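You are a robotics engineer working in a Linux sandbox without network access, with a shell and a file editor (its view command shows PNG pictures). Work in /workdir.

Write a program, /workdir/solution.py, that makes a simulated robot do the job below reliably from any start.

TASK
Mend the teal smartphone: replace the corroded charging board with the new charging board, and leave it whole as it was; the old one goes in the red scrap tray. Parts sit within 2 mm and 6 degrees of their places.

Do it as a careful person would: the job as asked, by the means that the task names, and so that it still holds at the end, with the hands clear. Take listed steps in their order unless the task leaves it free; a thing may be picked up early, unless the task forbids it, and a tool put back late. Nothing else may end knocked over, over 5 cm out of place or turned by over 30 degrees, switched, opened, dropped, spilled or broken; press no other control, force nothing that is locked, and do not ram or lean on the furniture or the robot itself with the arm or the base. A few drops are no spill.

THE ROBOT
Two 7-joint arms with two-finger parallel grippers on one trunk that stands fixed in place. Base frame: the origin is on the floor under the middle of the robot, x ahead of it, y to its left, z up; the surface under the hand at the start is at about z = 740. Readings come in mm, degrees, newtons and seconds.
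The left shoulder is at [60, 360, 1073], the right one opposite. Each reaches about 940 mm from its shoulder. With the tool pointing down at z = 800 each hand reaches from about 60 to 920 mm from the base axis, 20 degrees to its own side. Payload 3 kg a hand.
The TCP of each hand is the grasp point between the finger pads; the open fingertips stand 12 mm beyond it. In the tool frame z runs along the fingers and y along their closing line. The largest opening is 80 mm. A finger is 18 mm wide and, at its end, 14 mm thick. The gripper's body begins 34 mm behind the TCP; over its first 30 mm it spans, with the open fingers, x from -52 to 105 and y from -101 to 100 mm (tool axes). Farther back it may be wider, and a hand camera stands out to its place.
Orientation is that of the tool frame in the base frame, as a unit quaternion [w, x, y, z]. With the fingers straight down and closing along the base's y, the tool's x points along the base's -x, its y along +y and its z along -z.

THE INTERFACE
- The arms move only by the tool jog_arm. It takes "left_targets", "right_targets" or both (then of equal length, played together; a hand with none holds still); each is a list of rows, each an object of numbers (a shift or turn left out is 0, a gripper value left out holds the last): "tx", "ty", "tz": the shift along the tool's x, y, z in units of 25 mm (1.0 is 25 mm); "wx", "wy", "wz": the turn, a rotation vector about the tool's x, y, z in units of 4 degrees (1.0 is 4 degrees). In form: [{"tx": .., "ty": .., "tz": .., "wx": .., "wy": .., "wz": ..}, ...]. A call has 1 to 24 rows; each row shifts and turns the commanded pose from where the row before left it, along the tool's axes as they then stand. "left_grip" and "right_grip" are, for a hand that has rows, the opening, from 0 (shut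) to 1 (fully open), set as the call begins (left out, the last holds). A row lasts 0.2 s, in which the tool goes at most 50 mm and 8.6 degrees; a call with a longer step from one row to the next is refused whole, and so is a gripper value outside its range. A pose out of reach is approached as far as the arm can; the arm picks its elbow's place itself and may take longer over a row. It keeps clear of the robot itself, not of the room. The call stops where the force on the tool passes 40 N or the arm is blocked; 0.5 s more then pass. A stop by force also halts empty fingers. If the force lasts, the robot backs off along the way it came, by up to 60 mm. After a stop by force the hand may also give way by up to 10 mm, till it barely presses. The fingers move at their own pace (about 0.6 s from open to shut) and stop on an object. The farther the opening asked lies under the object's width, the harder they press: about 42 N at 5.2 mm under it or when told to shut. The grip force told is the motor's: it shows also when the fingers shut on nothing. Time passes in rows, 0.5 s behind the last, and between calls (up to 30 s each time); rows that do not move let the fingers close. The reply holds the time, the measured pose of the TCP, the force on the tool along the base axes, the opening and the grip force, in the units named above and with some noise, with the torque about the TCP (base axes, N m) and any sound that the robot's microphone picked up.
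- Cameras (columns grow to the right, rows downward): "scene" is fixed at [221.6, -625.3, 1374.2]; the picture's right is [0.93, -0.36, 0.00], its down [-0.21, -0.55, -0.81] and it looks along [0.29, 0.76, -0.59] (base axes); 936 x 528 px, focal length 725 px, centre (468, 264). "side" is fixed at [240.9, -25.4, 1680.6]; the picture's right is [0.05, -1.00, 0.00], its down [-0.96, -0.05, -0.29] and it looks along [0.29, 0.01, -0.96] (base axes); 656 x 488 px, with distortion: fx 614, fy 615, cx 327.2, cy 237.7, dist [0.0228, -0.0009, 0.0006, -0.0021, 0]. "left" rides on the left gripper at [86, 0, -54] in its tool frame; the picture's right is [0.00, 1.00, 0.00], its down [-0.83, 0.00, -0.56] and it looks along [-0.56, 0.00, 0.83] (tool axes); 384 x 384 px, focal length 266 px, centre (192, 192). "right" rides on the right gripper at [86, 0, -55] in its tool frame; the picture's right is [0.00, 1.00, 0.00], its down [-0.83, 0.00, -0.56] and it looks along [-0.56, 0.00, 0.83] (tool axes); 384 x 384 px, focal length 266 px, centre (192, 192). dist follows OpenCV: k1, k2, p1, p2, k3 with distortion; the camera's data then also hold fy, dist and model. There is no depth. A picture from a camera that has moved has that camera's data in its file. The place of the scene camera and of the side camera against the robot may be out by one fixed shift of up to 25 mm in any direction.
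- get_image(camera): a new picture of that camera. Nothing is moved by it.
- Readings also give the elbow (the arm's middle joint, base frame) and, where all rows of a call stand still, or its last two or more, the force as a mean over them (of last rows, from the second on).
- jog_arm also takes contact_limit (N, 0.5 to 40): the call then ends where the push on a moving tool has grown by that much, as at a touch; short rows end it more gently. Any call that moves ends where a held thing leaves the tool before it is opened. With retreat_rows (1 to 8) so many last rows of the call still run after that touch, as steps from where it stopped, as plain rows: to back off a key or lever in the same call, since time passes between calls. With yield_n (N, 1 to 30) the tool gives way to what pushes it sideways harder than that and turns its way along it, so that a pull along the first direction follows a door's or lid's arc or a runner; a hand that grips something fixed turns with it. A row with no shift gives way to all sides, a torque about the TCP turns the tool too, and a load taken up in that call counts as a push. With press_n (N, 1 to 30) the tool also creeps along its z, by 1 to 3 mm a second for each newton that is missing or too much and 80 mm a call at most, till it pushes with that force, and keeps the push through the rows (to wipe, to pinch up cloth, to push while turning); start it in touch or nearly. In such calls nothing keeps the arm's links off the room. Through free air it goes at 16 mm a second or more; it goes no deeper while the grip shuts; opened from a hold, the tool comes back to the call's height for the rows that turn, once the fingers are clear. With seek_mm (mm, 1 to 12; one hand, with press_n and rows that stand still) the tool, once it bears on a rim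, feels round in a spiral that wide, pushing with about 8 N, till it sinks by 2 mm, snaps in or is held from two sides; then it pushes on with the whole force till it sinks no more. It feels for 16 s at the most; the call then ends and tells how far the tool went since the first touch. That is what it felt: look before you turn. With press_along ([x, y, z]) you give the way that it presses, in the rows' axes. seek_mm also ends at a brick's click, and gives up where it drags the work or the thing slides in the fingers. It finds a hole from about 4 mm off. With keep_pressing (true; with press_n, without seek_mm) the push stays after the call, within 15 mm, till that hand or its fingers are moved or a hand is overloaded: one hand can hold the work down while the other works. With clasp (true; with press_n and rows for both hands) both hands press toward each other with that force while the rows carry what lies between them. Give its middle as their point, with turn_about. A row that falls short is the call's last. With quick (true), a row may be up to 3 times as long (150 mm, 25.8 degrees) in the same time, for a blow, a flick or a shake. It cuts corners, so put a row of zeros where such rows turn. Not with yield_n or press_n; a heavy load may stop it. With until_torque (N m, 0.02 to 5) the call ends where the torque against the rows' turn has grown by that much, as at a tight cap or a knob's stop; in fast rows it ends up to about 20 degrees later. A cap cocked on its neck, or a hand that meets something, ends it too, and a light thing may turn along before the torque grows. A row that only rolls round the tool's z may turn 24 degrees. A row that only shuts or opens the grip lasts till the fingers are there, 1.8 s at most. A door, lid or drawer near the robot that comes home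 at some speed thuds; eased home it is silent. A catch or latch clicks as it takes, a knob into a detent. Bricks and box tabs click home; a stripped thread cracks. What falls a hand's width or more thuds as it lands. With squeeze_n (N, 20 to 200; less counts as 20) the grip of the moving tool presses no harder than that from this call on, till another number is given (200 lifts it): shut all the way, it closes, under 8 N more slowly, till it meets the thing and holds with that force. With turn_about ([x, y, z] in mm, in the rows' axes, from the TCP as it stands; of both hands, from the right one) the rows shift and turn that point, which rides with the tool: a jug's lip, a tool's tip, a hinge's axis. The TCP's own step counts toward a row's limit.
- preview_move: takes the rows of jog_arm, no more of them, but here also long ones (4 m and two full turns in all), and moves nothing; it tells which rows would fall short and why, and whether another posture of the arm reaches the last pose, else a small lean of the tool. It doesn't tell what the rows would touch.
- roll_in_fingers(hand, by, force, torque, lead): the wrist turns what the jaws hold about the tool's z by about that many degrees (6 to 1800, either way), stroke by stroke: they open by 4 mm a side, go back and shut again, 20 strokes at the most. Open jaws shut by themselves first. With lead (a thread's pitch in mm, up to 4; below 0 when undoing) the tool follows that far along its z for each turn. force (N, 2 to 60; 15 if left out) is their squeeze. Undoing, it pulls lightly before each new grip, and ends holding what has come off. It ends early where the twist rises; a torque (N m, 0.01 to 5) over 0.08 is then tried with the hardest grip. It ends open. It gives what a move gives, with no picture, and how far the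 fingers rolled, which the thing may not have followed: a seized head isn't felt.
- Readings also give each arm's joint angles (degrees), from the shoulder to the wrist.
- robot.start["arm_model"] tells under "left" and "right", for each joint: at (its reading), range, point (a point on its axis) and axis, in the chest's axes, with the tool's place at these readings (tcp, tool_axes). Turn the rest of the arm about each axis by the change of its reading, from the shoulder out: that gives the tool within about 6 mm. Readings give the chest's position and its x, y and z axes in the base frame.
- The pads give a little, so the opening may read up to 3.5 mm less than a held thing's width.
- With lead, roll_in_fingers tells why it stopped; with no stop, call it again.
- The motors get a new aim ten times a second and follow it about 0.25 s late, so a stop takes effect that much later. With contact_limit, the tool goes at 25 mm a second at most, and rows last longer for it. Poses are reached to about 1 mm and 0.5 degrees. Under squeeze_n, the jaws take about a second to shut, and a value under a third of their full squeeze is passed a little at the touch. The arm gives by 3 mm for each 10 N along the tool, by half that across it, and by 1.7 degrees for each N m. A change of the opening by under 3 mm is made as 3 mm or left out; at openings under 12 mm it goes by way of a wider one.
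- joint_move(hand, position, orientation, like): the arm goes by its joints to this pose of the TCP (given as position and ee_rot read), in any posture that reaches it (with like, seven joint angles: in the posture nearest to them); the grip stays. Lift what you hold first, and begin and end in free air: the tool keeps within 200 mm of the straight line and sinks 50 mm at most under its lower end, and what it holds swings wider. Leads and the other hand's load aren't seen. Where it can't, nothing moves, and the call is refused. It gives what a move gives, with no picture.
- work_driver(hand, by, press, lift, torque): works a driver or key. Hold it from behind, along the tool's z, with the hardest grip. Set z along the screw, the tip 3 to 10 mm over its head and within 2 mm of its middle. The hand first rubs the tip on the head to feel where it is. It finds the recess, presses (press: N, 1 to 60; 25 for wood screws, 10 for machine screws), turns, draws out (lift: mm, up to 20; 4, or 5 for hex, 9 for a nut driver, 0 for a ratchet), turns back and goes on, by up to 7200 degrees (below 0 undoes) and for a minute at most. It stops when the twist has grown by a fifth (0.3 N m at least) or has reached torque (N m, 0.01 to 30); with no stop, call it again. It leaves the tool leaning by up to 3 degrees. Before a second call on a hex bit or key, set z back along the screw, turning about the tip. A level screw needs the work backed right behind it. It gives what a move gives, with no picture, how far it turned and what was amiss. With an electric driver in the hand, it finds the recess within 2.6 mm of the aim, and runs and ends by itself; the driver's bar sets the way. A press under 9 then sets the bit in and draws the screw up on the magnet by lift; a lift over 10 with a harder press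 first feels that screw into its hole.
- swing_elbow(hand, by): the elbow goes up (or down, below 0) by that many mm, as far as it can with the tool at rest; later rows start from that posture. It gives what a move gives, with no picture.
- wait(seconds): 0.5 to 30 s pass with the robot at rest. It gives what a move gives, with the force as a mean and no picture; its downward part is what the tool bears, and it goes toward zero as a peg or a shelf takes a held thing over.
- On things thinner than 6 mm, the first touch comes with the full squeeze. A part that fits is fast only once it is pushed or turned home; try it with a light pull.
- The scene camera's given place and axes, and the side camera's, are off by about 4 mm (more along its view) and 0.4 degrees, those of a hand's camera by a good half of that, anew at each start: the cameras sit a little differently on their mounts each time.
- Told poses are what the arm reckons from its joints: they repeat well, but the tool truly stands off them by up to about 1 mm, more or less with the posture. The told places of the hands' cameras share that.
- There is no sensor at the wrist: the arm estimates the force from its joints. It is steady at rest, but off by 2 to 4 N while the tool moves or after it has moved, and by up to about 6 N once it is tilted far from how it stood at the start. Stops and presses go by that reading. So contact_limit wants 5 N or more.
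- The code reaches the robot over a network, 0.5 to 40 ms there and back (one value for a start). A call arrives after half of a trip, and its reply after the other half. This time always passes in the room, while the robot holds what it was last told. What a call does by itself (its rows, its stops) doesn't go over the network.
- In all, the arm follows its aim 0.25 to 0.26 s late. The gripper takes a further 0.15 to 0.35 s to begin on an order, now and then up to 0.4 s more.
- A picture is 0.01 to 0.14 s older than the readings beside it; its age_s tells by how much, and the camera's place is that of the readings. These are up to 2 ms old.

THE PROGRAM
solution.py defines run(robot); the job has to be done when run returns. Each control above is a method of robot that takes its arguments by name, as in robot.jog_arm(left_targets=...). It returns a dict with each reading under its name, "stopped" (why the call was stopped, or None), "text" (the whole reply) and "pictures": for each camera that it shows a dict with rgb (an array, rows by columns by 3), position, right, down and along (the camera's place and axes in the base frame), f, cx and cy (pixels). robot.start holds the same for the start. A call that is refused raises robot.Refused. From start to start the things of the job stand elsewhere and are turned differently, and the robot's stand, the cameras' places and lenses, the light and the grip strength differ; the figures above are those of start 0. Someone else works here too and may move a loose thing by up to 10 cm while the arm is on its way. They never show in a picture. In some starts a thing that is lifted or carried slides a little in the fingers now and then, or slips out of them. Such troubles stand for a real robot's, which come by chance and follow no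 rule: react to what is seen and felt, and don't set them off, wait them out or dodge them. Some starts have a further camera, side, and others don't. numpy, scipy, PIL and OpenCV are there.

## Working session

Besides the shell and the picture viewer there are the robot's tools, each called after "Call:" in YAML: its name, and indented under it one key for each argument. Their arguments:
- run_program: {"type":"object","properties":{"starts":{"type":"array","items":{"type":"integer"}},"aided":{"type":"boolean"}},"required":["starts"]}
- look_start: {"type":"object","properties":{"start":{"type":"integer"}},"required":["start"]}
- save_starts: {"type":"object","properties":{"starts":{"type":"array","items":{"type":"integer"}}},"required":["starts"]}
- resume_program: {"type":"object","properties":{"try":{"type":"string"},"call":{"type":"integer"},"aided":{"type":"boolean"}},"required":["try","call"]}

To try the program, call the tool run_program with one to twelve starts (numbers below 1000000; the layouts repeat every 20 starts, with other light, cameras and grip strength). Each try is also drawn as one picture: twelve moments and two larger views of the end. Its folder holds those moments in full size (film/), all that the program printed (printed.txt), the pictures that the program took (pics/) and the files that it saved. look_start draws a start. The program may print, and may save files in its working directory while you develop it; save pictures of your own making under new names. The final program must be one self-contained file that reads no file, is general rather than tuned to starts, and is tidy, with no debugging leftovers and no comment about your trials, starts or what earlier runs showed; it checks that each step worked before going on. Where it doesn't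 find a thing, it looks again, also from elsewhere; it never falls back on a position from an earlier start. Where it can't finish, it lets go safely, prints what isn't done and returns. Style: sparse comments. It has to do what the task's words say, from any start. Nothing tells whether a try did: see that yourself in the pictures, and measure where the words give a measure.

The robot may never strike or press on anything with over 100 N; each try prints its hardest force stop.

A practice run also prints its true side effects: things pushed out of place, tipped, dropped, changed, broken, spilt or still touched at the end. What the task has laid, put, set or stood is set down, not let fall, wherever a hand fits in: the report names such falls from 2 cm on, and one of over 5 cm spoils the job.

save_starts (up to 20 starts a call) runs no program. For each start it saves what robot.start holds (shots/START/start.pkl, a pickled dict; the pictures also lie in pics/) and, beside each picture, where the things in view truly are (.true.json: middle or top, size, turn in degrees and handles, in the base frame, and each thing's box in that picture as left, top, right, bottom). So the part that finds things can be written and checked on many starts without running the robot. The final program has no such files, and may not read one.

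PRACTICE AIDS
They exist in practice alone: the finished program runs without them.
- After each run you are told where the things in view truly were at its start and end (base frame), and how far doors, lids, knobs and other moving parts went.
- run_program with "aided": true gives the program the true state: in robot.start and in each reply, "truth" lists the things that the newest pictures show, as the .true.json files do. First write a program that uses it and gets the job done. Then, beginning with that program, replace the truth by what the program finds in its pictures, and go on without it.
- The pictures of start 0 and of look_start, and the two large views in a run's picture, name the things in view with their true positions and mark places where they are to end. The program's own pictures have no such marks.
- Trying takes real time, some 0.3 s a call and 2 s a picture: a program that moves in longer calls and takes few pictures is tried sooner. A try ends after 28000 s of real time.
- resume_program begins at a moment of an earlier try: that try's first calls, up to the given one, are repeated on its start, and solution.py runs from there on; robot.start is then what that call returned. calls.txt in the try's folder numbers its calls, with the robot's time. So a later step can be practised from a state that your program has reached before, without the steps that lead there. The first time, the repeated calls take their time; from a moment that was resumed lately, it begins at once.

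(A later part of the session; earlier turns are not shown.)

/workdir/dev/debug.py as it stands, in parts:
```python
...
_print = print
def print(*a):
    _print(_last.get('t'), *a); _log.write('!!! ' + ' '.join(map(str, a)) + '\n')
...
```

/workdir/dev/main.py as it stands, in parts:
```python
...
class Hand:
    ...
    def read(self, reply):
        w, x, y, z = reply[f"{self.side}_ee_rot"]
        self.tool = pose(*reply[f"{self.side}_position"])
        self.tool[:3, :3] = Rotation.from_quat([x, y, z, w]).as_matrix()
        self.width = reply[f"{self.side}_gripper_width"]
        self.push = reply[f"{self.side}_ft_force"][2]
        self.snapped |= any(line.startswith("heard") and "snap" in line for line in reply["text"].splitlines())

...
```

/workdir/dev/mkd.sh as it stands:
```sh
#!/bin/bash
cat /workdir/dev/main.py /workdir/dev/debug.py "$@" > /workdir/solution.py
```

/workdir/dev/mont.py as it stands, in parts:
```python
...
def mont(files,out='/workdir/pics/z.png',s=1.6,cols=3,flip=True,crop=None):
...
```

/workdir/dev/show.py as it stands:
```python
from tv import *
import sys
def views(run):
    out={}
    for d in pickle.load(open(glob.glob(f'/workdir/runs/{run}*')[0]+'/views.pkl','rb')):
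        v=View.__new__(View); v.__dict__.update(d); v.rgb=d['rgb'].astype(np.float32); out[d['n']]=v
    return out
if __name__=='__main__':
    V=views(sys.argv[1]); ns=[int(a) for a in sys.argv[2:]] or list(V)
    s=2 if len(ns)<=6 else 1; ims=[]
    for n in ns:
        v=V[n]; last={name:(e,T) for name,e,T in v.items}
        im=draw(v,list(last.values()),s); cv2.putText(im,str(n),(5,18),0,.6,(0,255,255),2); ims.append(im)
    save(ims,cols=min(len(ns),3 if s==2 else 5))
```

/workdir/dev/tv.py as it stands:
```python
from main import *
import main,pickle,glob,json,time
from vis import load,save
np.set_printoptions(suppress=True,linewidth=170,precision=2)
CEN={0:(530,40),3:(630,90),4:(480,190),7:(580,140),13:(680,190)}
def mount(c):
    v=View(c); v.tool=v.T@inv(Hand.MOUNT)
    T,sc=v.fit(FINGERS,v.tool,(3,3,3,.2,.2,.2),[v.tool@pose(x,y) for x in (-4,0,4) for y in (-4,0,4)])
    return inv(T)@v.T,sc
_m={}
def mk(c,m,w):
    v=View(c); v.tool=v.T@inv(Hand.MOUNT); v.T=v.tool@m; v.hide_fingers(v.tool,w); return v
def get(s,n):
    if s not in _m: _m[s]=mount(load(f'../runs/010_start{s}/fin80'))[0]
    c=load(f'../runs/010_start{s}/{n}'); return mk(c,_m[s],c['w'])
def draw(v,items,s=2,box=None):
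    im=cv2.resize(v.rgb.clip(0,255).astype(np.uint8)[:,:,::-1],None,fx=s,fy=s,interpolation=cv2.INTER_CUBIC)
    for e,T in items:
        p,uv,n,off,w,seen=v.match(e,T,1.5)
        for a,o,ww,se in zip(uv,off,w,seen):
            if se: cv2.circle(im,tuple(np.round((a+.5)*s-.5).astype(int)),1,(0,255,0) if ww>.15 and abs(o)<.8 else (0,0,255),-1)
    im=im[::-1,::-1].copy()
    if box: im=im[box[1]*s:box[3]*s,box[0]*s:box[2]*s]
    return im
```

```bash
cd /workdir; sed -n '/set_aside speaker/,$p' runs/014_start21/log.txt | cut -c1-150 | head -90; grep -n "tray" runs/014_start21/log.txt | head -8 | cut -c1-150
```

```text
82.8 #78 set_aside speaker -> None 
      pic19 find scrap tray [(555.4,-50.3,753.8 y-4.7 t0.0) 0.74]
84.6 #80 locate scrap tray -> (555.4,-50.3,753.8 y-4.7 t0.0) 
      pic20 find corroded board [(537.3,-16.2,757.0 y-94.2 t0.2) 0.50]
86.5 #83 free_spot corroded board [] -> (380.2,189.2,746.7 y0.1 t0.0) 
      pic22 fit phone [(529.7,89.4,746.3 y0.2 t0.0) 0.99] d=[-0.71 -0.08 -0.15 -0.    0.05  0.11]
91.8 #88 settle (479.1,89.2,788.3 y-89.8 t0.0) 0.60 -> None err=[-0.51 -0.19  0.59 -0.16 -0.   -0.12]
93.7 #89 lower 778.29 -> 0.11 F=2.1
94.8 #90 grip 0 -> None w=12.9 z=778.4
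96.3 #91 pick corroded board (555.4,-50.3,746.7 y0.1 t0.0) -> None 
      pic23 fit scrap tray [(553.7,-48.7,753.7 y-4.7 t0.0) 0.40] d=[-1.66  1.54 -0.09  0.    0.   -0.01]
!!! the tray has moved; trying again
106.4    [] stopped=stopped in row 8 (left hand): the force on the tool changed by as much as was asked; the commanded pose now lies on the row's line
107.2 #98 lower 758.75 -> 0.55 F=2.8
108.3 #99 grip 19.90 -> None w=19.8 z=758.2
109.2 #100 lay corroded board -> None 
109.2 #100 recover  -> None 
      pic24 find phone [(530.0,89.1,746.4 y-179.7 t0.0) 0.84]
113.0 #103 locate phone -> (530.0,89.1,746.4 y0.3 t0.0) 
      pic25 find scrap tray [(555.5,-50.5,754.1 y-4.7 t0.0) 0.74]
114.4 #105 locate scrap tray -> (555.5,-50.5,754.1 y-4.7 t0.0) 
      pic26 find corroded board [(537.0,-16.5,758.0 y-94.4 t0.0) 0.45]
      pic27 find corroded board [(381.5,189.5,746.4 y0.1 t0.3) 0.97]
      pic27 fit corroded board [(381.5,189.2,746.0 y0.1 t1.0) 0.97] d=[-0.03 -0.29 -0.4  -0.32  0.77  0.  ]
      pic27 fit corroded board [(381.5,189.6,746.5 y0.0 t0.0) 0.96] d=[ 0.01  0.07  0.08 -0.03  0.01 -0.01]
117.5 #108 locate corroded board -> (381.5,189.6,746.5 y0.0 t0.0) 
      pic28 find corroded board [(381.5,189.7,746.7 y0.2 t0.4) 0.95]
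      pic28 fit corroded board [(381.5,189.4,746.2 y0.2 t0.8) 0.96] d=[-0.02 -0.35 -0.47 -0.43 -0.14  0.01]
      pic28 fit corroded board [(381.5,189.7,746.6 y0.1 t0.1) 0.95] d=[-0.   -0.02  0.19 -0.05  0.   -0.01]
118.3 #110 locate corroded board (555.5,-50.5,746.4 y0.0 t0.0) -> (381.5,189.7,746.6 y0.1 t0.0) 
119.6 #111 settle (381.5,189.7,769.6 y-89.9 t0.0) 0.60 -> None err=[-0.23  0.09 -0.49  0.08  0.24 -0.18]
121.5 #112 lower 759.61 -> 0.39 F=1.7
122.6 #113 grip 0 -> None w=12.9 z=760.0
124.1 #114 pick corroded board (555.5,-50.5,746.4 y0.0 t0.0) -> None 
      pic29 fit scrap tray [(553.5,-48.3,753.9 y-4.7 t0.0) 0.35] d=[-1.95  2.12 -0.14  0.    0.   -0.04]
!!! the tray has moved; trying again
136.2    [] stopped=stopped in row 8 (left hand): the force on the tool changed by as much as was asked; the commanded pose now lies on the row's line
137.4    [] stopped=stopped in row 2 (left hand): the force on the tool changed by as much as was asked; the commanded pose now lies on the row's line
137.4 #121 lower 758.41 -> 2.19 F=1.4
138.5 #122 grip 19.90 -> None w=19.8 z=760.6
139.5 #123 lay corroded board -> None 
139.5 #123 recover  -> None 
      pic30 find phone [(530.0,89.4,747.0 y0.2 t0.0) 0.92]
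143.3 #126 locate phone -> (530.0,89.4,747.0 y0.2 t0.0) 
      pic31 find scrap tray [(555.3,-50.1,754.0 y-4.7 t0.0) 0.74]
144.7 #128 locate scrap tray -> (555.3,-50.1,754.0 y-4.7 t0.0) 
      pic32 find corroded board [(537.0,-15.2,756.7 y-90.4 t0.3) 0.50]
      pic33 find corroded board [(382.6,189.4,746.3 y-0.2 t0.3) 0.97]
      pic33 fit corroded board [(382.5,189.1,745.9 y-0.1 t0.8) 0.97] d=[-0.03 -0.3  -0.39 -0.36  0.36  0.02]
      pic33 fit corroded board [(382.6,189.8,746.9 y-0.2 t0.0) 0.96] d=[ 0.03  0.4  -0.1  -0.01 -0.   -0.03]
148.0 #131 locate corroded board -> (382.6,189.8,746.9 y-0.2 t0.0) 
      pic34 find corroded board [(382.8,189.5,746.3 y-0.1 t0.2) 0.96]
      pic34 fit corroded board [(382.7,189.3,746.0 y-0.2 t1.1) 0.96] d=[-0.03 -0.21 -0.3  -0.22  0.92 -0.01]
      pic34 fit corroded board [(382.8,189.9,746.8 y-0.2 t0.0) 0.96] d=[ 0.03  0.36 -0.17  0.02  0.   -0.02]
148.8 #133 locate corroded board (555.3,-50.1,747.0 y-0.2 t0.0) -> (382.8,189.9,746.8 y-0.2 t0.0) 
152.9 #138 settle (382.8,189.9,769.8 y-90.2 t0.0) 0.60 -> None err=[ 0.39 -0.39  0.9   0.24  0.08  0.15]
154.8 #139 lower 759.80 -> -1.10 F=1.5
155.9 #140 grip 0 -> None w=13.5 z=758.7
157.4 #141 pick corroded board (555.3,-50.1,747.0 y-0.2 t0.0) -> None 
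      pic35 fit scrap tray [(553.6,-48.7,753.9 y-4.8 t0.0) 0.39] d=[-1.73  1.35 -0.1   0.    0.   -0.11]
!!! the tray has moved; trying again
169.3    [] stopped=stopped in row 8 (left hand): the force on the tool changed by as much as was asked; the commanded pose now lies on the row's line
170.1 #148 lower 758.97 -> -0.17 F=0.5
171.5 #149 grip 20.50 -> None w=20.4 z=758.8
172.4 #150 lay corroded board -> None 
172.4 #150 recover  -> None 
      pic36 find phone [(530.1,88.9,746.6 y0.2 t0.0) 0.89]
176.4 #153 locate phone -> (530.1,88.9,746.6 y0.2 t0.0) 
      pic37 find scrap tray [(555.0,-50.4,753.9 y175.3 t0.0) 0.74]
177.8 #155 locate scrap tray -> (555.0,-50.4,753.9 y175.3 t0.0) 
      pic38 find corroded board [(562.2,-82.4,758.7 y85.1 t0.1) 0.44]
      pic39 find corroded board [(382.3,190.5,747.0 y-0.3 t0.0) 0.00]
      pic39 fit corroded board [(382.0,188.5,741.7 y6.3 t12.3) 0.57] d=[-0.26 -1.99 -5.32 10.46 -6.41  6.59]
      pic39 fit corroded board [(380.4,188.7,746.8 y-0.8 t0.0) 0.55] d=[-1.92 -1.77  0.16  0.01  0.   -0.45]
      pic40 find corroded board [(404.5,38.4,754.3 y179.5 t0.7) 0.56]
      pic41 find corroded board [(415.2,40.5,755.3 y179.9 t0.0) 0.51]
      pic41 fit corroded board [(412.5,53.9,772.6 y-178.7 t12.0) 0.66] d=[-2.7  13.42 17.24 11.48 -3.35  1.33]
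      pic42 find corroded board [(412.5,53.9,772.6 y-178.7 t12.0) 0.00]
      pic42 fit corroded board [(413.4,56.5,774.2 y-179.0 t13.7) 0.63] d=[0.89 2.51 1.6  2.17 2.5  0.02]
188.6 #164 locate corroded board -> (413.4,56.5,774.2 y-179.0 t13.7) 
191.6 #166 free_spot corroded board [] -> (372.1,104.3,746.6 y0.2 t0.0) 
      pic44 find corroded board [(413.4,56.5,774.2 y-179.0 t13.7) 0.00]
      pic44 fit corroded board [(413.7,59.3,775.4 y-179.5 t10.8) 0.65] d=[ 0.3   2.8   1.21 -3.1  -1.45 -0.65]
194.6 #168 locate corroded board (555.0,-50.4,746.6 y-179.0 t0.0) -> (413.7,59.3,775.4 y-179.5 t10.8) 
198.5 #173 settle (413.2,56.9,798.1 y-89.5 t10.8) 0.60 -> None err=[0.07 0.57 0.94 0.01 0.06 0.18]
200.4 #174 lower 788.14 -> -1.04 F=0.7
201.3 #175 grip 0 -> None w=0.0 z=787.0
!!! the fingers missed the corroded board; trying again
202.4 #176 grip 7.00 -> None w=6.0 z=787.1
203.3 #177 recover  -> None 
13:      pic8 find scrap tray [(554.6,-48.2,751.4 y175.0 t0.9) 0.99]
14:      pic9 find scrap tray [(555.2,-50.4,754.0 y-4.7 t0.0) 0.74]
15:19.7 #21 locate scrap tray -> (555.2,-50.4,754.0 y-4.7 t0.0) 
62:      pic19 find scrap tray [(555.4,-50.3,753.8 y-4.7 t0.0) 0.74]
63:84.6 #80 locate scrap tray -> (555.4,-50.3,753.8 y-4.7 t0.0) 
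71:      pic23 fit scrap tray [(553.7,-48.7,753.7 y-4.7 t0.0) 0.40] d=[-1.66  1.54 -0.09  0.    0.   -0.01]
72:!!! the tray has moved; trying again
80:      pic25 find scrap tray [(555.5,-50.5,754.1 y-4.7 t0.0) 0.74]
```

View /workdir/runs/014_start21/film.png

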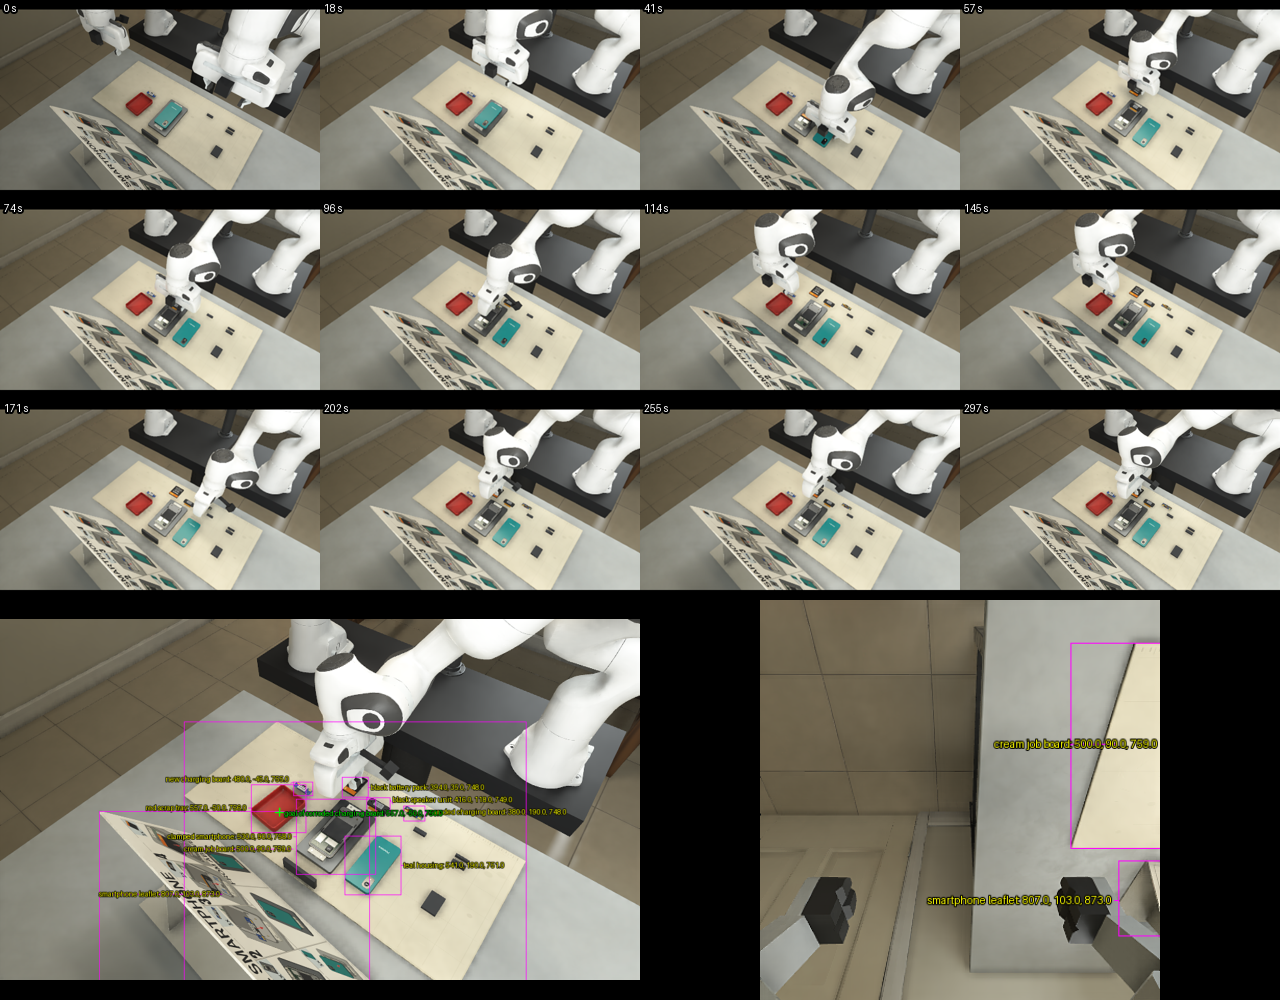

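```bash
cd /workdir/dev; python3 show.py 014_start21 8 9 23 33 39 42
```

```text
(no output)
```

View /workdir/pics/z.png

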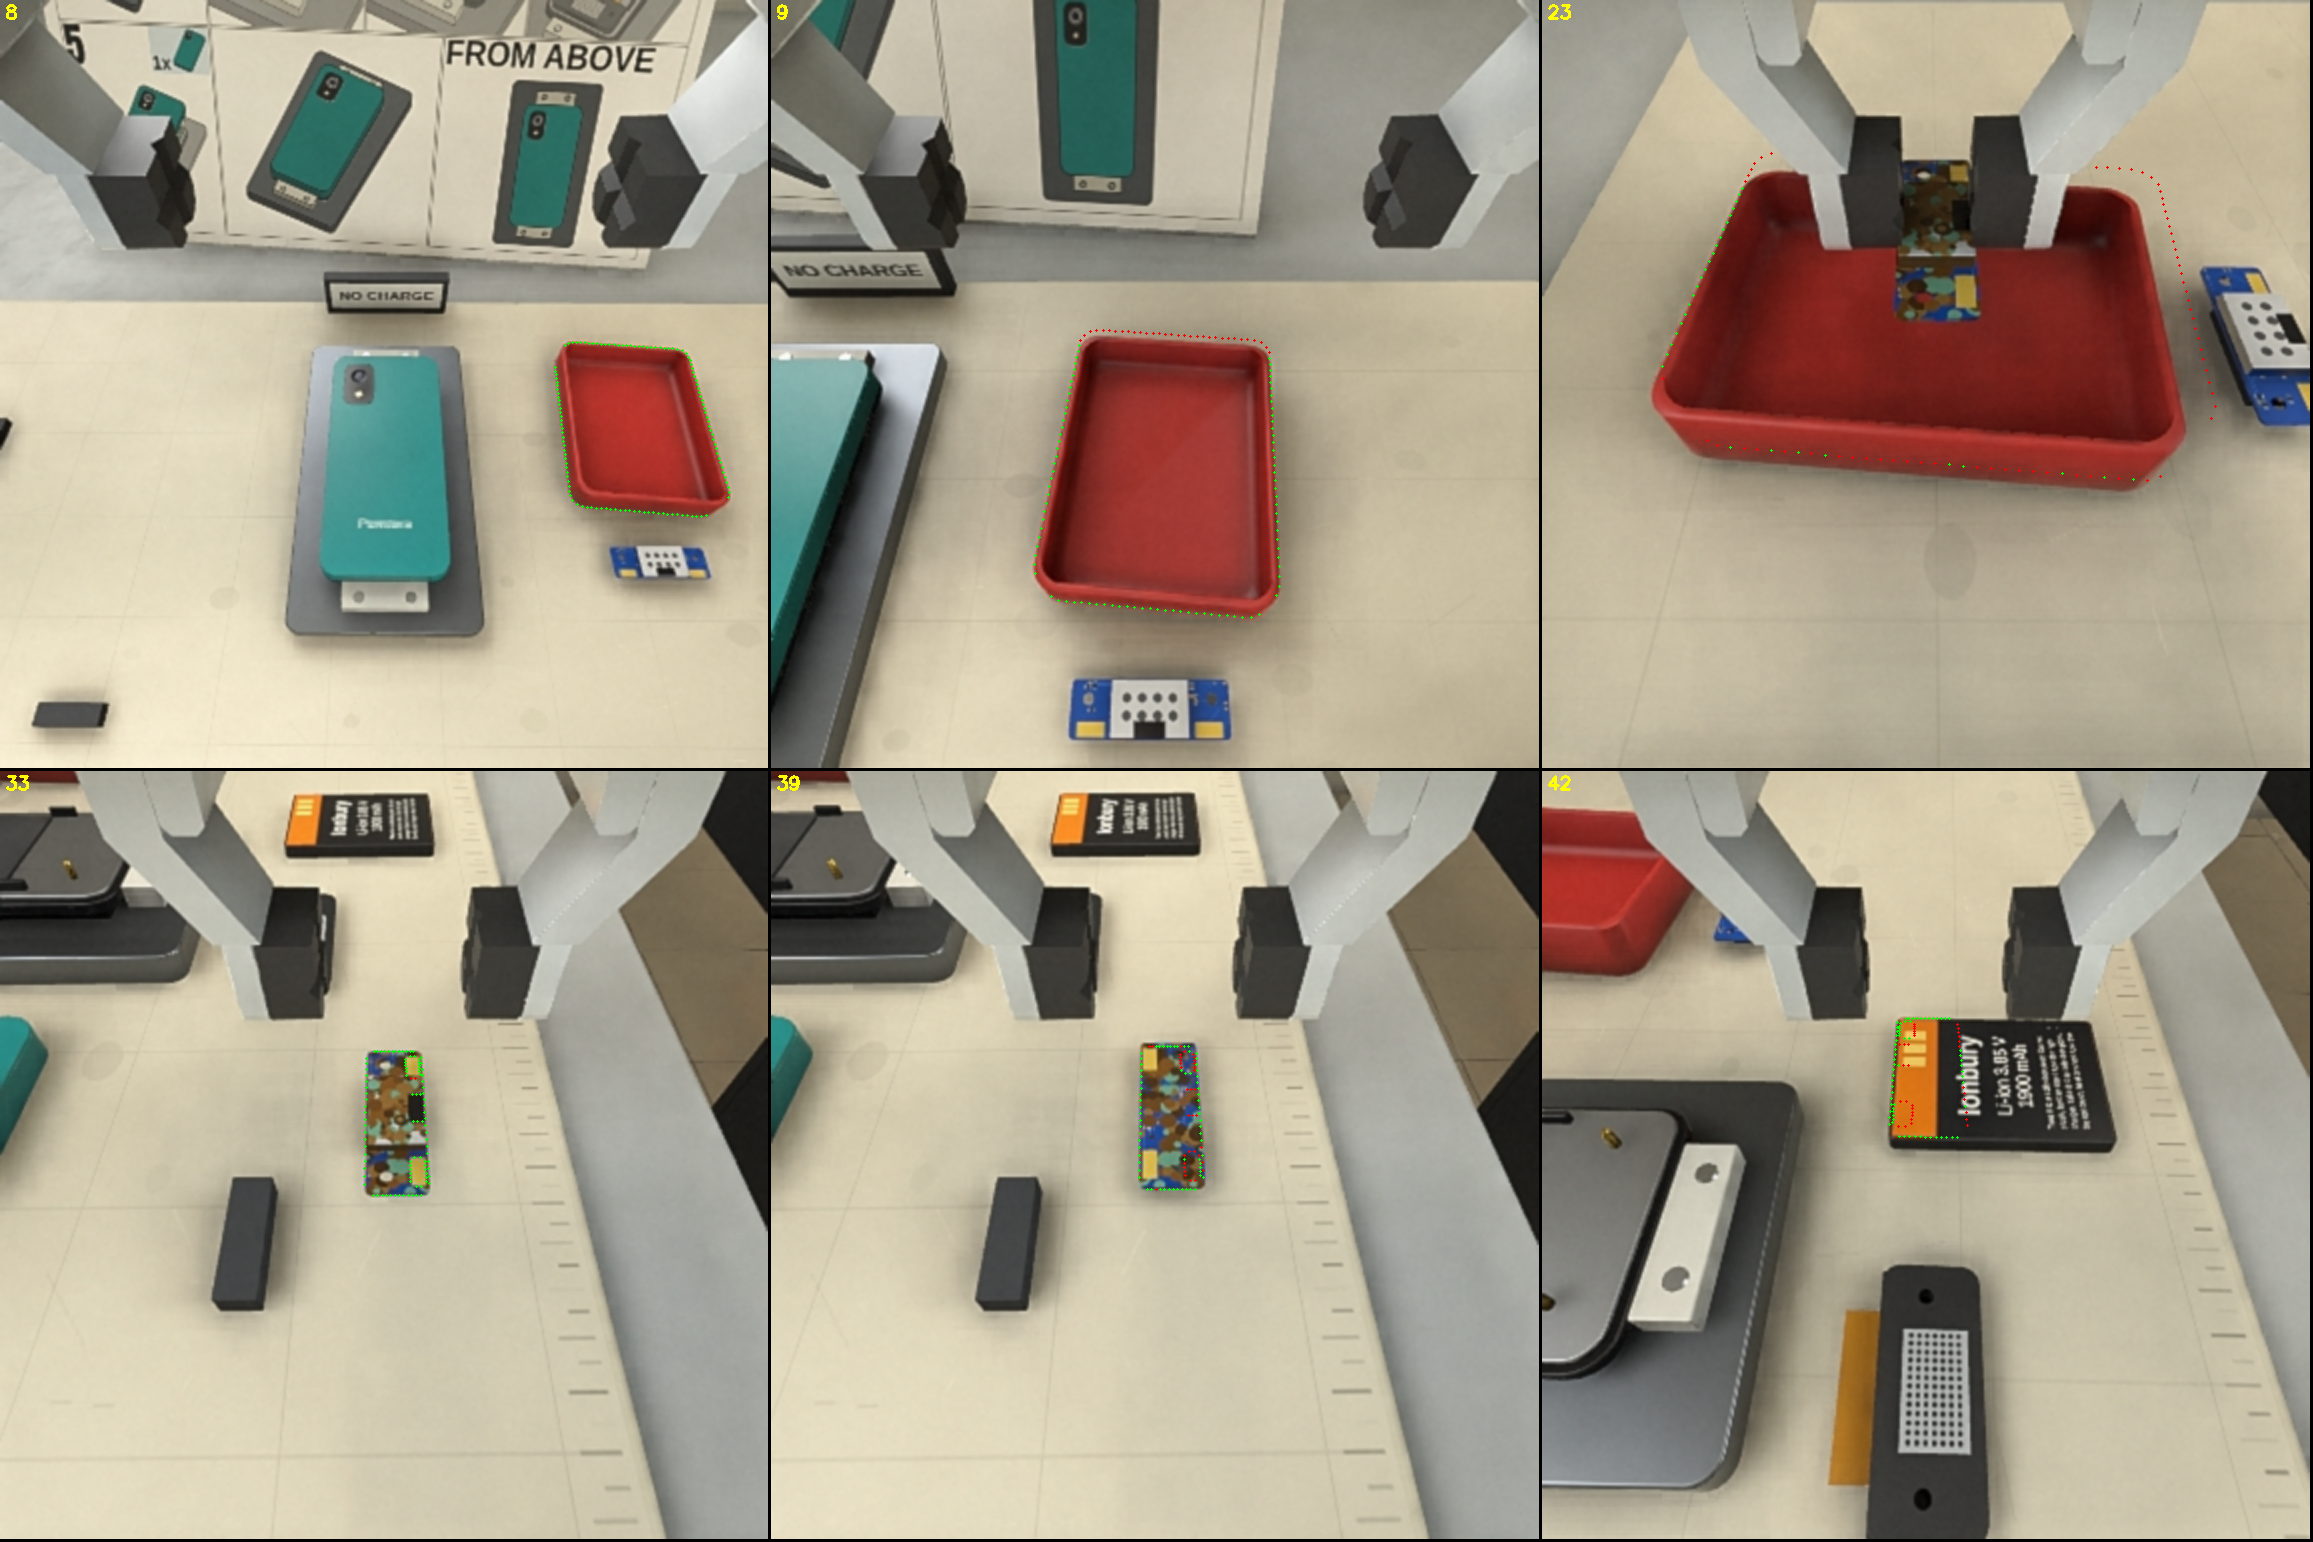

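```bash
cd /workdir/dev; grep -E "grip_on new|new board|lower|grip " ../runs/014_start3/log.txt | sed -n '/^1[12][0-9]\./,$p' | head -50 | cut -c1-150; grep -E "grip_on|grip 0" ../runs/014_start14/log.txt | cut -c1-150; python3 - <<'EOF'
from show import *
A=views('014_start21'); B=views('014_start3')
ims=[]
for v in (A[23],A[29],A[35]):
    ims.append(cv2.resize(cv2.cvtColor(v.rgb.astype(np.uint8),cv2.COLOR_RGB2BGR)[::-1,::-1][40:200,112:272],None,fx=4,fy=4,interpolation=cv2.INTER_CUBIC))
ns=[n for n,v in B.items() if v.width<15 and any(i[0]=='new board' for i in v.items)]
print(ns)
for n in ns[:3]:
    v=B[n]; ims.append(cv2.resize(cv2.cvtColor(v.rgb.astype(np.uint8),cv2.COLOR_RGB2BGR)[::-1,::-1][40:200,112:272],None,fx=4,fy=4,interpolation=cv2.INTER_CUBIC))
cv2.imwrite('/workdir/pics/z.png',np.vstack([np.hstack(ims[:3]),np.hstack(ims[3:])]))
EOF
```

```text
115.9 #102 locate new board (579.5,90.1,763.9 y0.3 t0.0) -> (580.4,-45.0,751.6 y-0.2 t0.0) 
119.1 #104 free_spot new board [] -> (542.8,-46.1,746.2 y0.3 t0.0) 
      pic31 find new board [(580.5,-44.8,752.0 y0.2 t0.0) 0.91]
      pic31 fit new board [(580.5,-44.8,752.0 y0.2 t0.2) 0.91] d=[-0.01 -0.   -0.   -0.01  0.14 -0.01]
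122.3 #106 locate new board (579.5,90.1,763.9 y0.3 t0.0) -> (580.5,-44.8,752.0 y0.2 t0.0) 
125.7 #108 lower 765.05 -> -1.35 F=1.9
126.8 #109 grip 0 -> None w=13.8 z=763.7
128.4 #110 pick new board (579.5,90.1,763.9 y0.3 t0.0) -> None 
      pic32 fit new board [(581.8,-44.4,765.7 y-0.4 t9.1) 0.89] d=[ 0.19  0.06  2.63 -0.73 -9.06 -0.54]
128.4 #111 grip_on new board -> (0.1,0.2,10.4 y-89.5 t9.1) off=[ 0.06  0.2  -2.63 -9.06 -0.76  0.53]
!!! the new board needs a better grip; trying again
133.8 #115 lower 758.20 -> -0.40 F=2.4
134.9 #116 grip 20.80 -> None w=20.6 z=757.6
135.9 #117 lay new board -> None 
      pic34 find new board [(544.9,-46.2,744.5 y-0.4 t0.3) 0.92]
      pic34 fit new board [(544.9,-46.6,744.0 y-0.4 t1.0) 0.93] d=[-0.02 -0.42 -0.5  -0.5   0.6  -0.01]
      pic34 fit new board [(544.9,-45.2,745.7 y-0.4 t0.1) 0.90] d=[ 0.01  0.98 -0.44  0.05  0.01 -0.01]
142.8 #122 locate new board (579.5,90.2,765.2 y0.1 t0.0) -> (544.9,-45.2,745.7 y-0.4 t0.0) 
      pic35 find new board [(544.3,-46.3,743.8 y-0.3 t0.4) 0.93]
      pic35 fit new board [(544.3,-46.8,743.2 y-0.3 t1.3) 0.93] d=[-0.03 -0.51 -0.6  -0.6   0.71  0.01]
      pic35 fit new board [(544.4,-44.7,745.7 y-0.4 t0.1) 0.87] d=[ 0.06  1.53 -0.44  0.05  0.01 -0.07]
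143.6 #124 locate new board (579.5,90.2,765.2 y0.1 t0.0) -> (544.4,-44.7,745.7 y-0.4 t0.0) 
148.3 #128 lower 758.72 -> -0.72 F=2.6
149.4 #129 grip 0 -> None w=13.8 z=758.0
151.0 #130 pick new board (579.5,90.2,765.2 y0.1 t0.0) -> None 
      pic36 fit new board [(544.8,-45.1,758.8 y-0.2 t9.9) 0.87] d=[-0.11 -1.09  2.27  0.02  9.9   0.22]
151.0 #131 grip_on new board -> (-1.1,-0.1,10.7 y-90.2 t9.9) off=[-1.09 -0.1  -2.27  9.9  -0.05 -0.2 ]
!!! the new board needs a better grip; trying again
155.6 #134 lower 758.15 -> -0.45 F=1.7
157.5 #135 grip 20.80 -> None w=20.7 z=757.8
158.4 #136 lay new board -> None 
      pic38 find new board [(545.2,-47.3,744.0 y-0.2 t0.5) 0.93]
      pic38 fit new board [(545.2,-48.0,743.1 y-0.2 t1.4) 0.94] d=[-0.04 -0.74 -0.88 -0.88  0.51 -0.06]
      pic38 fit new board [(545.3,-45.9,745.6 y-0.0 t0.0) 0.89] d=[ 0.06  1.31 -0.39  0.04  0.01  0.16]
165.9 #141 locate new board (579.3,90.2,765.0 y0.2 t0.0) -> (545.3,-45.9,745.6 y-0.0 t0.0) 
      pic39 find new board [(545.1,-47.4,743.7 y-0.3 t0.5) 0.92]
      pic39 fit new board [(545.1,-48.0,742.9 y-0.4 t1.6) 0.93] d=[-0.03 -0.6  -0.73 -0.75  0.9  -0.04]
      pic39 fit new board [(545.2,-45.8,745.5 y-0.3 t0.1) 0.88] d=[ 0.03  1.53 -0.41  0.05  0.01  0.02]
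166.8 #143 locate new board (579.3,90.2,765.0 y0.2 t0.0) -> (545.2,-45.8,745.5 y-0.3 t0.0) 
171.4 #147 lower 758.55 -> -0.25 F=2.5
172.6 #148 grip 0 -> None w=13.8 z=758.3
174.1 #149 pick new board (579.3,90.2,765.0 y0.2 t0.0) -> None 
      pic40 fit new board [(545.0,-46.7,757.9 y-0.3 t6.2) 0.88] d=[-0.05 -1.1   1.04 -0.26  6.14  0.13]
174.1 #150 grip_on new board -> (-1.1,-0.0,12.0 y-90.1 t6.1) off=[-1.09 -0.04 -1.05  6.14 -0.3  -0.09]
      pic41 fit new board [(581.0,92.1,775.3 y-0.0 t6.1) 0.75] d=[ 0.18  1.27 -0.17  0.16 -0.07 -0.11]
      pic42 fit new board [(580.4,90.9,771.0 y0.0 t6.1) 0.79] d=[ 0.18  1.26 -0.18  0.15 -0.07 -0.11]
      pic43 fit new board [(579.2,90.9,771.5 y0.0 t6.1) 0.78] d=[ 0.2   1.28 -0.2   0.16 -0.06 -0.12]
      pic44 fit new board [(579.5,90.7,771.2 y0.0 t6.1) 0.78] d=[ 0.22  1.32 -0.17  0.16 -0.06 -0.1 ]
209.8 #200 align new board (-1.1,-0.0,12.0 y-90.1 t6.1) [0 0] -> 777.11 
211.6 #201 lower 776.11 -> 1.29 F=6.4
37.2 #33 grip 0 -> None w=59.1 z=777.8
55.8 #49 grip 0 -> None w=44.8 z=779.2
74.5 #65 grip 0 -> None w=49.0 z=778.6
97.5 #86 grip 0 -> None w=12.9 z=778.5
130.7 #115 grip 0 -> None w=12.9 z=766.8
132.2 #117 grip_on new board -> (-0.1,-0.1,14.0 y90.1 t0.9) off=[-0.11 -0.11  1.05  0.49 -0.77  0.08]
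156.5 #143 grip 0 -> None w=49.0 z=760.8
158.1 #145 grip_on speaker -> (-1.5,-0.1,15.6 y0.1 t3.3) off=[-1.49 -0.11  2.34  0.2  -3.34  0.09]
181.0 #169 grip 0 -> None w=44.8 z=758.2
182.5 #171 grip_on battery -> (-0.6,-0.1,12.7 y-0.2 t0.1) off=[-0.6  -0.08 -0.06 -0.12  0.06 -0.22]
233.2 #224 grip 0 -> None w=59.1 z=762.2
234.7 #226 grip_on housing -> (0.2,0.0,15.4 y-0.2 t0.3) off=[ 0.21  0.03  1.45 -0.25 -0.05 -0.24]
[32, 36, 40, 41, 42, 43, 44]
```

View /workdir/pics/z.png

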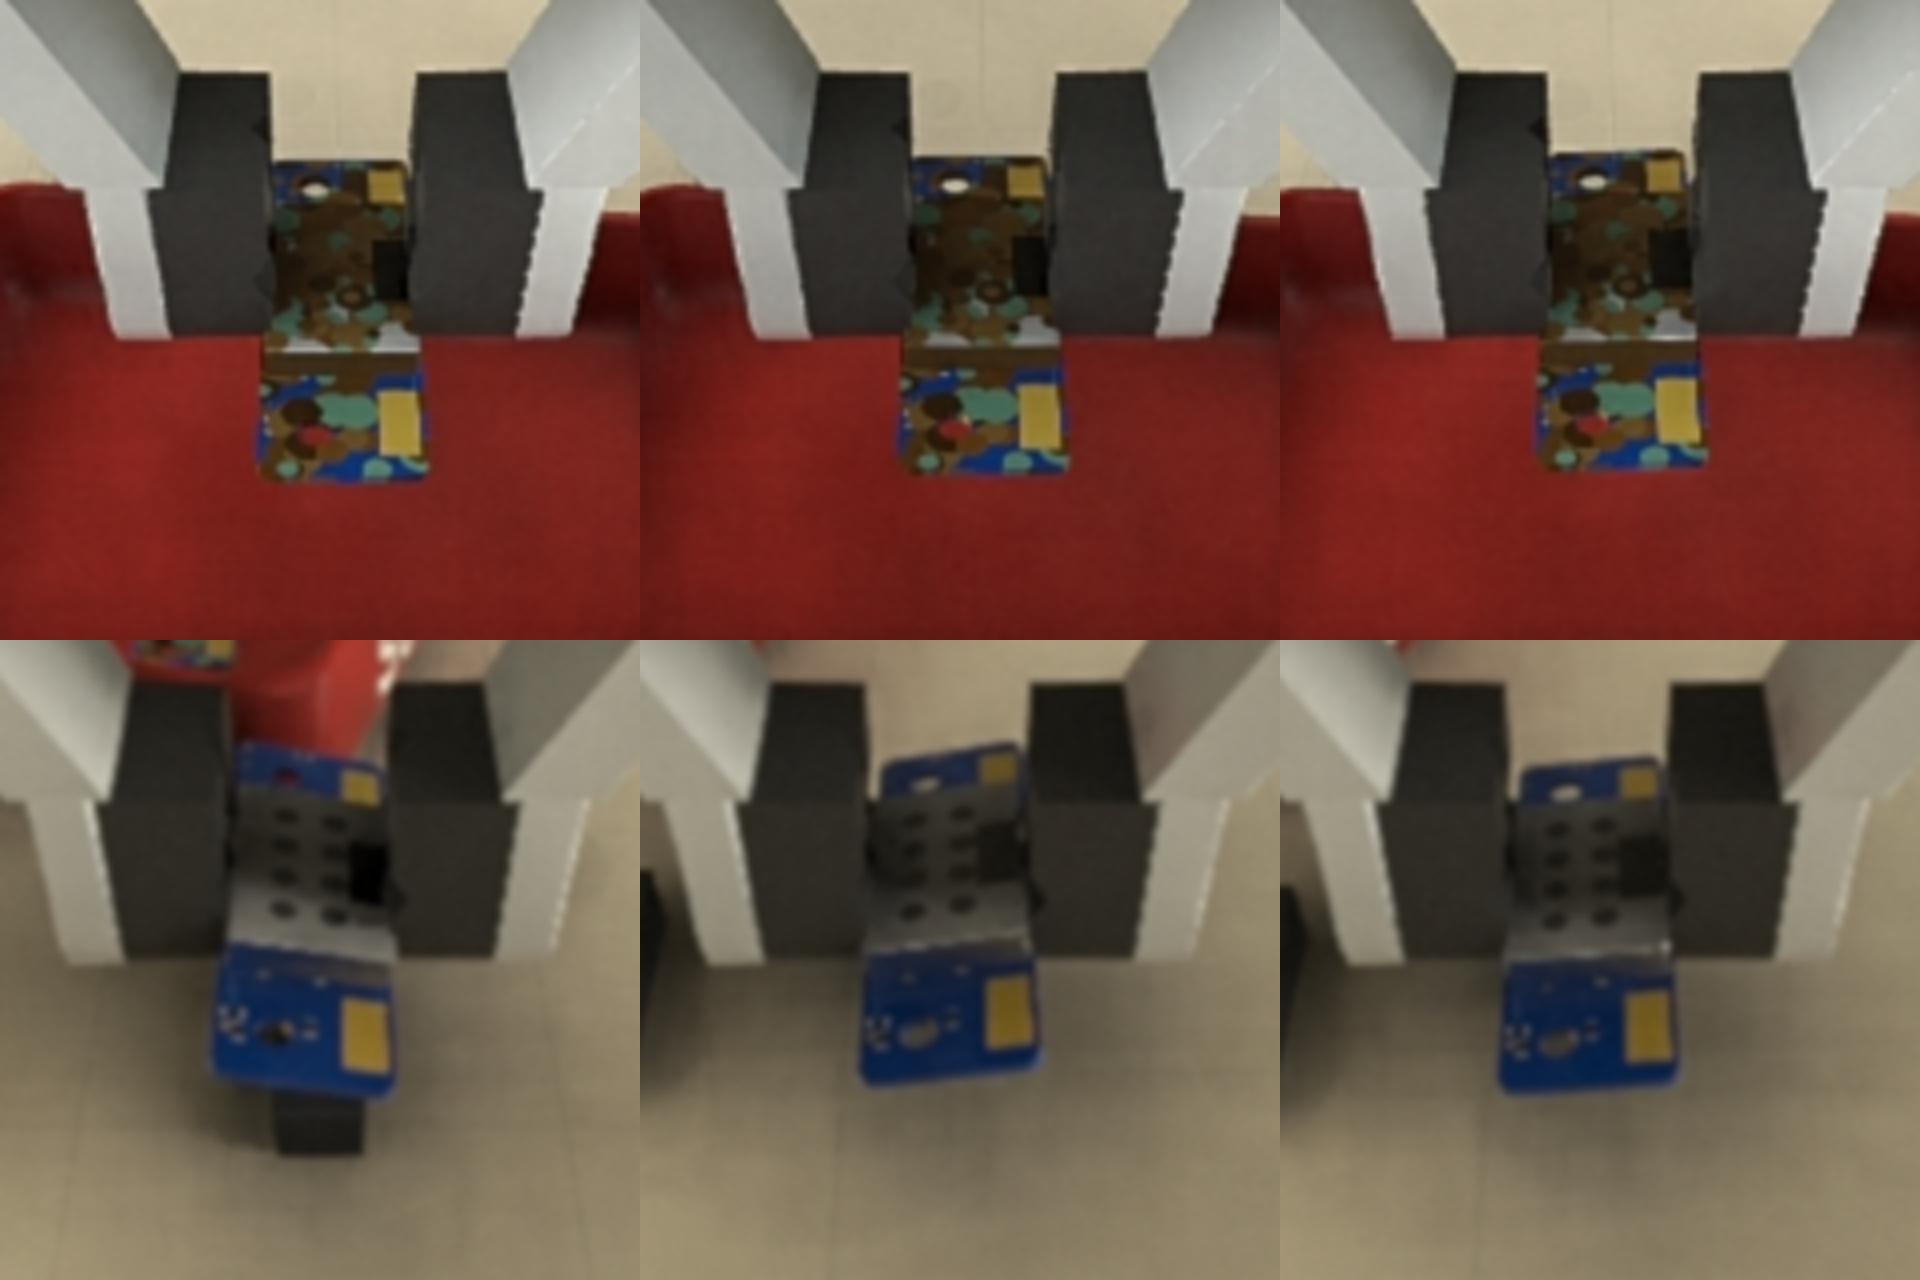

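```bash
cd /workdir; cat > dev/x1.py <<'EOF'

def run(robot):
    h = Hand(robot, "left")
    def J(tag, rows, **k):
        r = robot.jog_arm(left_targets=rows, **k); h.read(r)
        _print(tag, r['left_position'], r['left_ft_force'], r['left_gripper_width'], r['left_gripper_force'])
    robot.get_image(camera='left')
    J('open', [{"tx":0.0}], left_grip=20.5/80)
    robot.get_image(camera='left')
    J('up', [{"tz":-0.4}]*2)
    robot.get_image(camera='left')
EOF
bash dev/mkd.sh dev/x1.py; cat dev/mont.py
```

```text
import sys,cv2,numpy as np,glob
def mont(files,out='/workdir/pics/z.png',s=1.6,cols=3,flip=True,crop=None):
    ims=[]
    for f in files:
        im=cv2.imread(f)
        if crop: im=im[crop[1]:crop[3],crop[0]:crop[2]]
        im=cv2.resize(im,None,fx=s,fy=s,interpolation=cv2.INTER_CUBIC)
        if flip: im=im[::-1,::-1].copy()
        cv2.putText(im,f.split('/')[-1][:-4],(5,18),0,0.6,(0,255,255),2)
        ims.append(im)
    while len(ims)%cols: ims.append(ims[0]*0)
    cv2.imwrite(out,np.vstack([np.hstack(ims[i:i+cols]) for i in range(0,len(ims),cols)]))
if __name__=='__main__':
    mont(sys.argv[3:],s=float(sys.argv[1]),cols=int(sys.argv[2]))
```

Call:
resume_program:
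  try: "014_start21"
  call: 148

```text
start 21: the program ran to its end; ended at 172 s after 5 calls; force stops 0; side effects: none; picture: runs/015_start21/film.png
truly, at the start (base frame, mm): new charging board middle [480.0, -45.0, 755.0], turned -90.0 degrees; teal housing middle [530.0, 90.0, 768.0], turned -90.0 degrees; mend scrap top [557.0, -50.0, 750.0], turned -5.0 degrees; red scrap tray middle [557.0, -50.0, 756.0], turned -5.0 degrees; clamped smartphone middle [530.0, 90.0, 758.0], turned -90.0 degrees; cream job board middle [500.0, 90.0, 759.0], turned -90.0 degrees; smartphone leaflet middle [807.0, 103.0, 873.0], turned -95.0 degrees
truly, at the end (base frame, mm): new charging board middle [480.0, -45.0, 755.0], turned -90.0 degrees; black battery pack middle [394.0, 35.0, 748.0], turned -90.0 degrees; black speaker unit middle [416.0, 118.0, 749.0], turned -90.0 degrees; teal housing middle [541.0, 190.0, 751.0], turned -90.0 degrees; corroded charging board middle [380.0, 190.0, 748.0], turned -90.0 degrees; mend scrap top [557.0, -50.0, 750.0], turned -5.0 degrees; cream job board middle [500.0, 90.0, 759.0], turned -90.0 degrees; clamped smartphone middle [530.0, 90.0, 758.0], turned -90.0 degrees; red scrap tray middle [557.0, -50.0, 756.0], turned -5.0 degrees; smartphone leaflet middle [807.0, 103.0, 873.0], turned -95.0 degrees
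open [382.3, 190.5, 758.9] [-0.2, 0.0, 0.6] 20.4 0.1
up [382.4, 190.0, 778.5] [1.0, -0.3, -0.5] 20.4 0.1
```

```bash
cd /workdir; ls runs/015_start21/pics | tail -6; python3 - <<'EOF'
import sys,glob; sys.path.insert(0,'dev')
from mont import mont
mont(sorted(glob.glob('runs/015_start21/pics/*left.png'))[-3:],s=3,crop=(112,100,272,344))
EOF
```

```text
176_left.json
176_left.png
179_left.json
179_left.png
181_left.json
181_left.png
```

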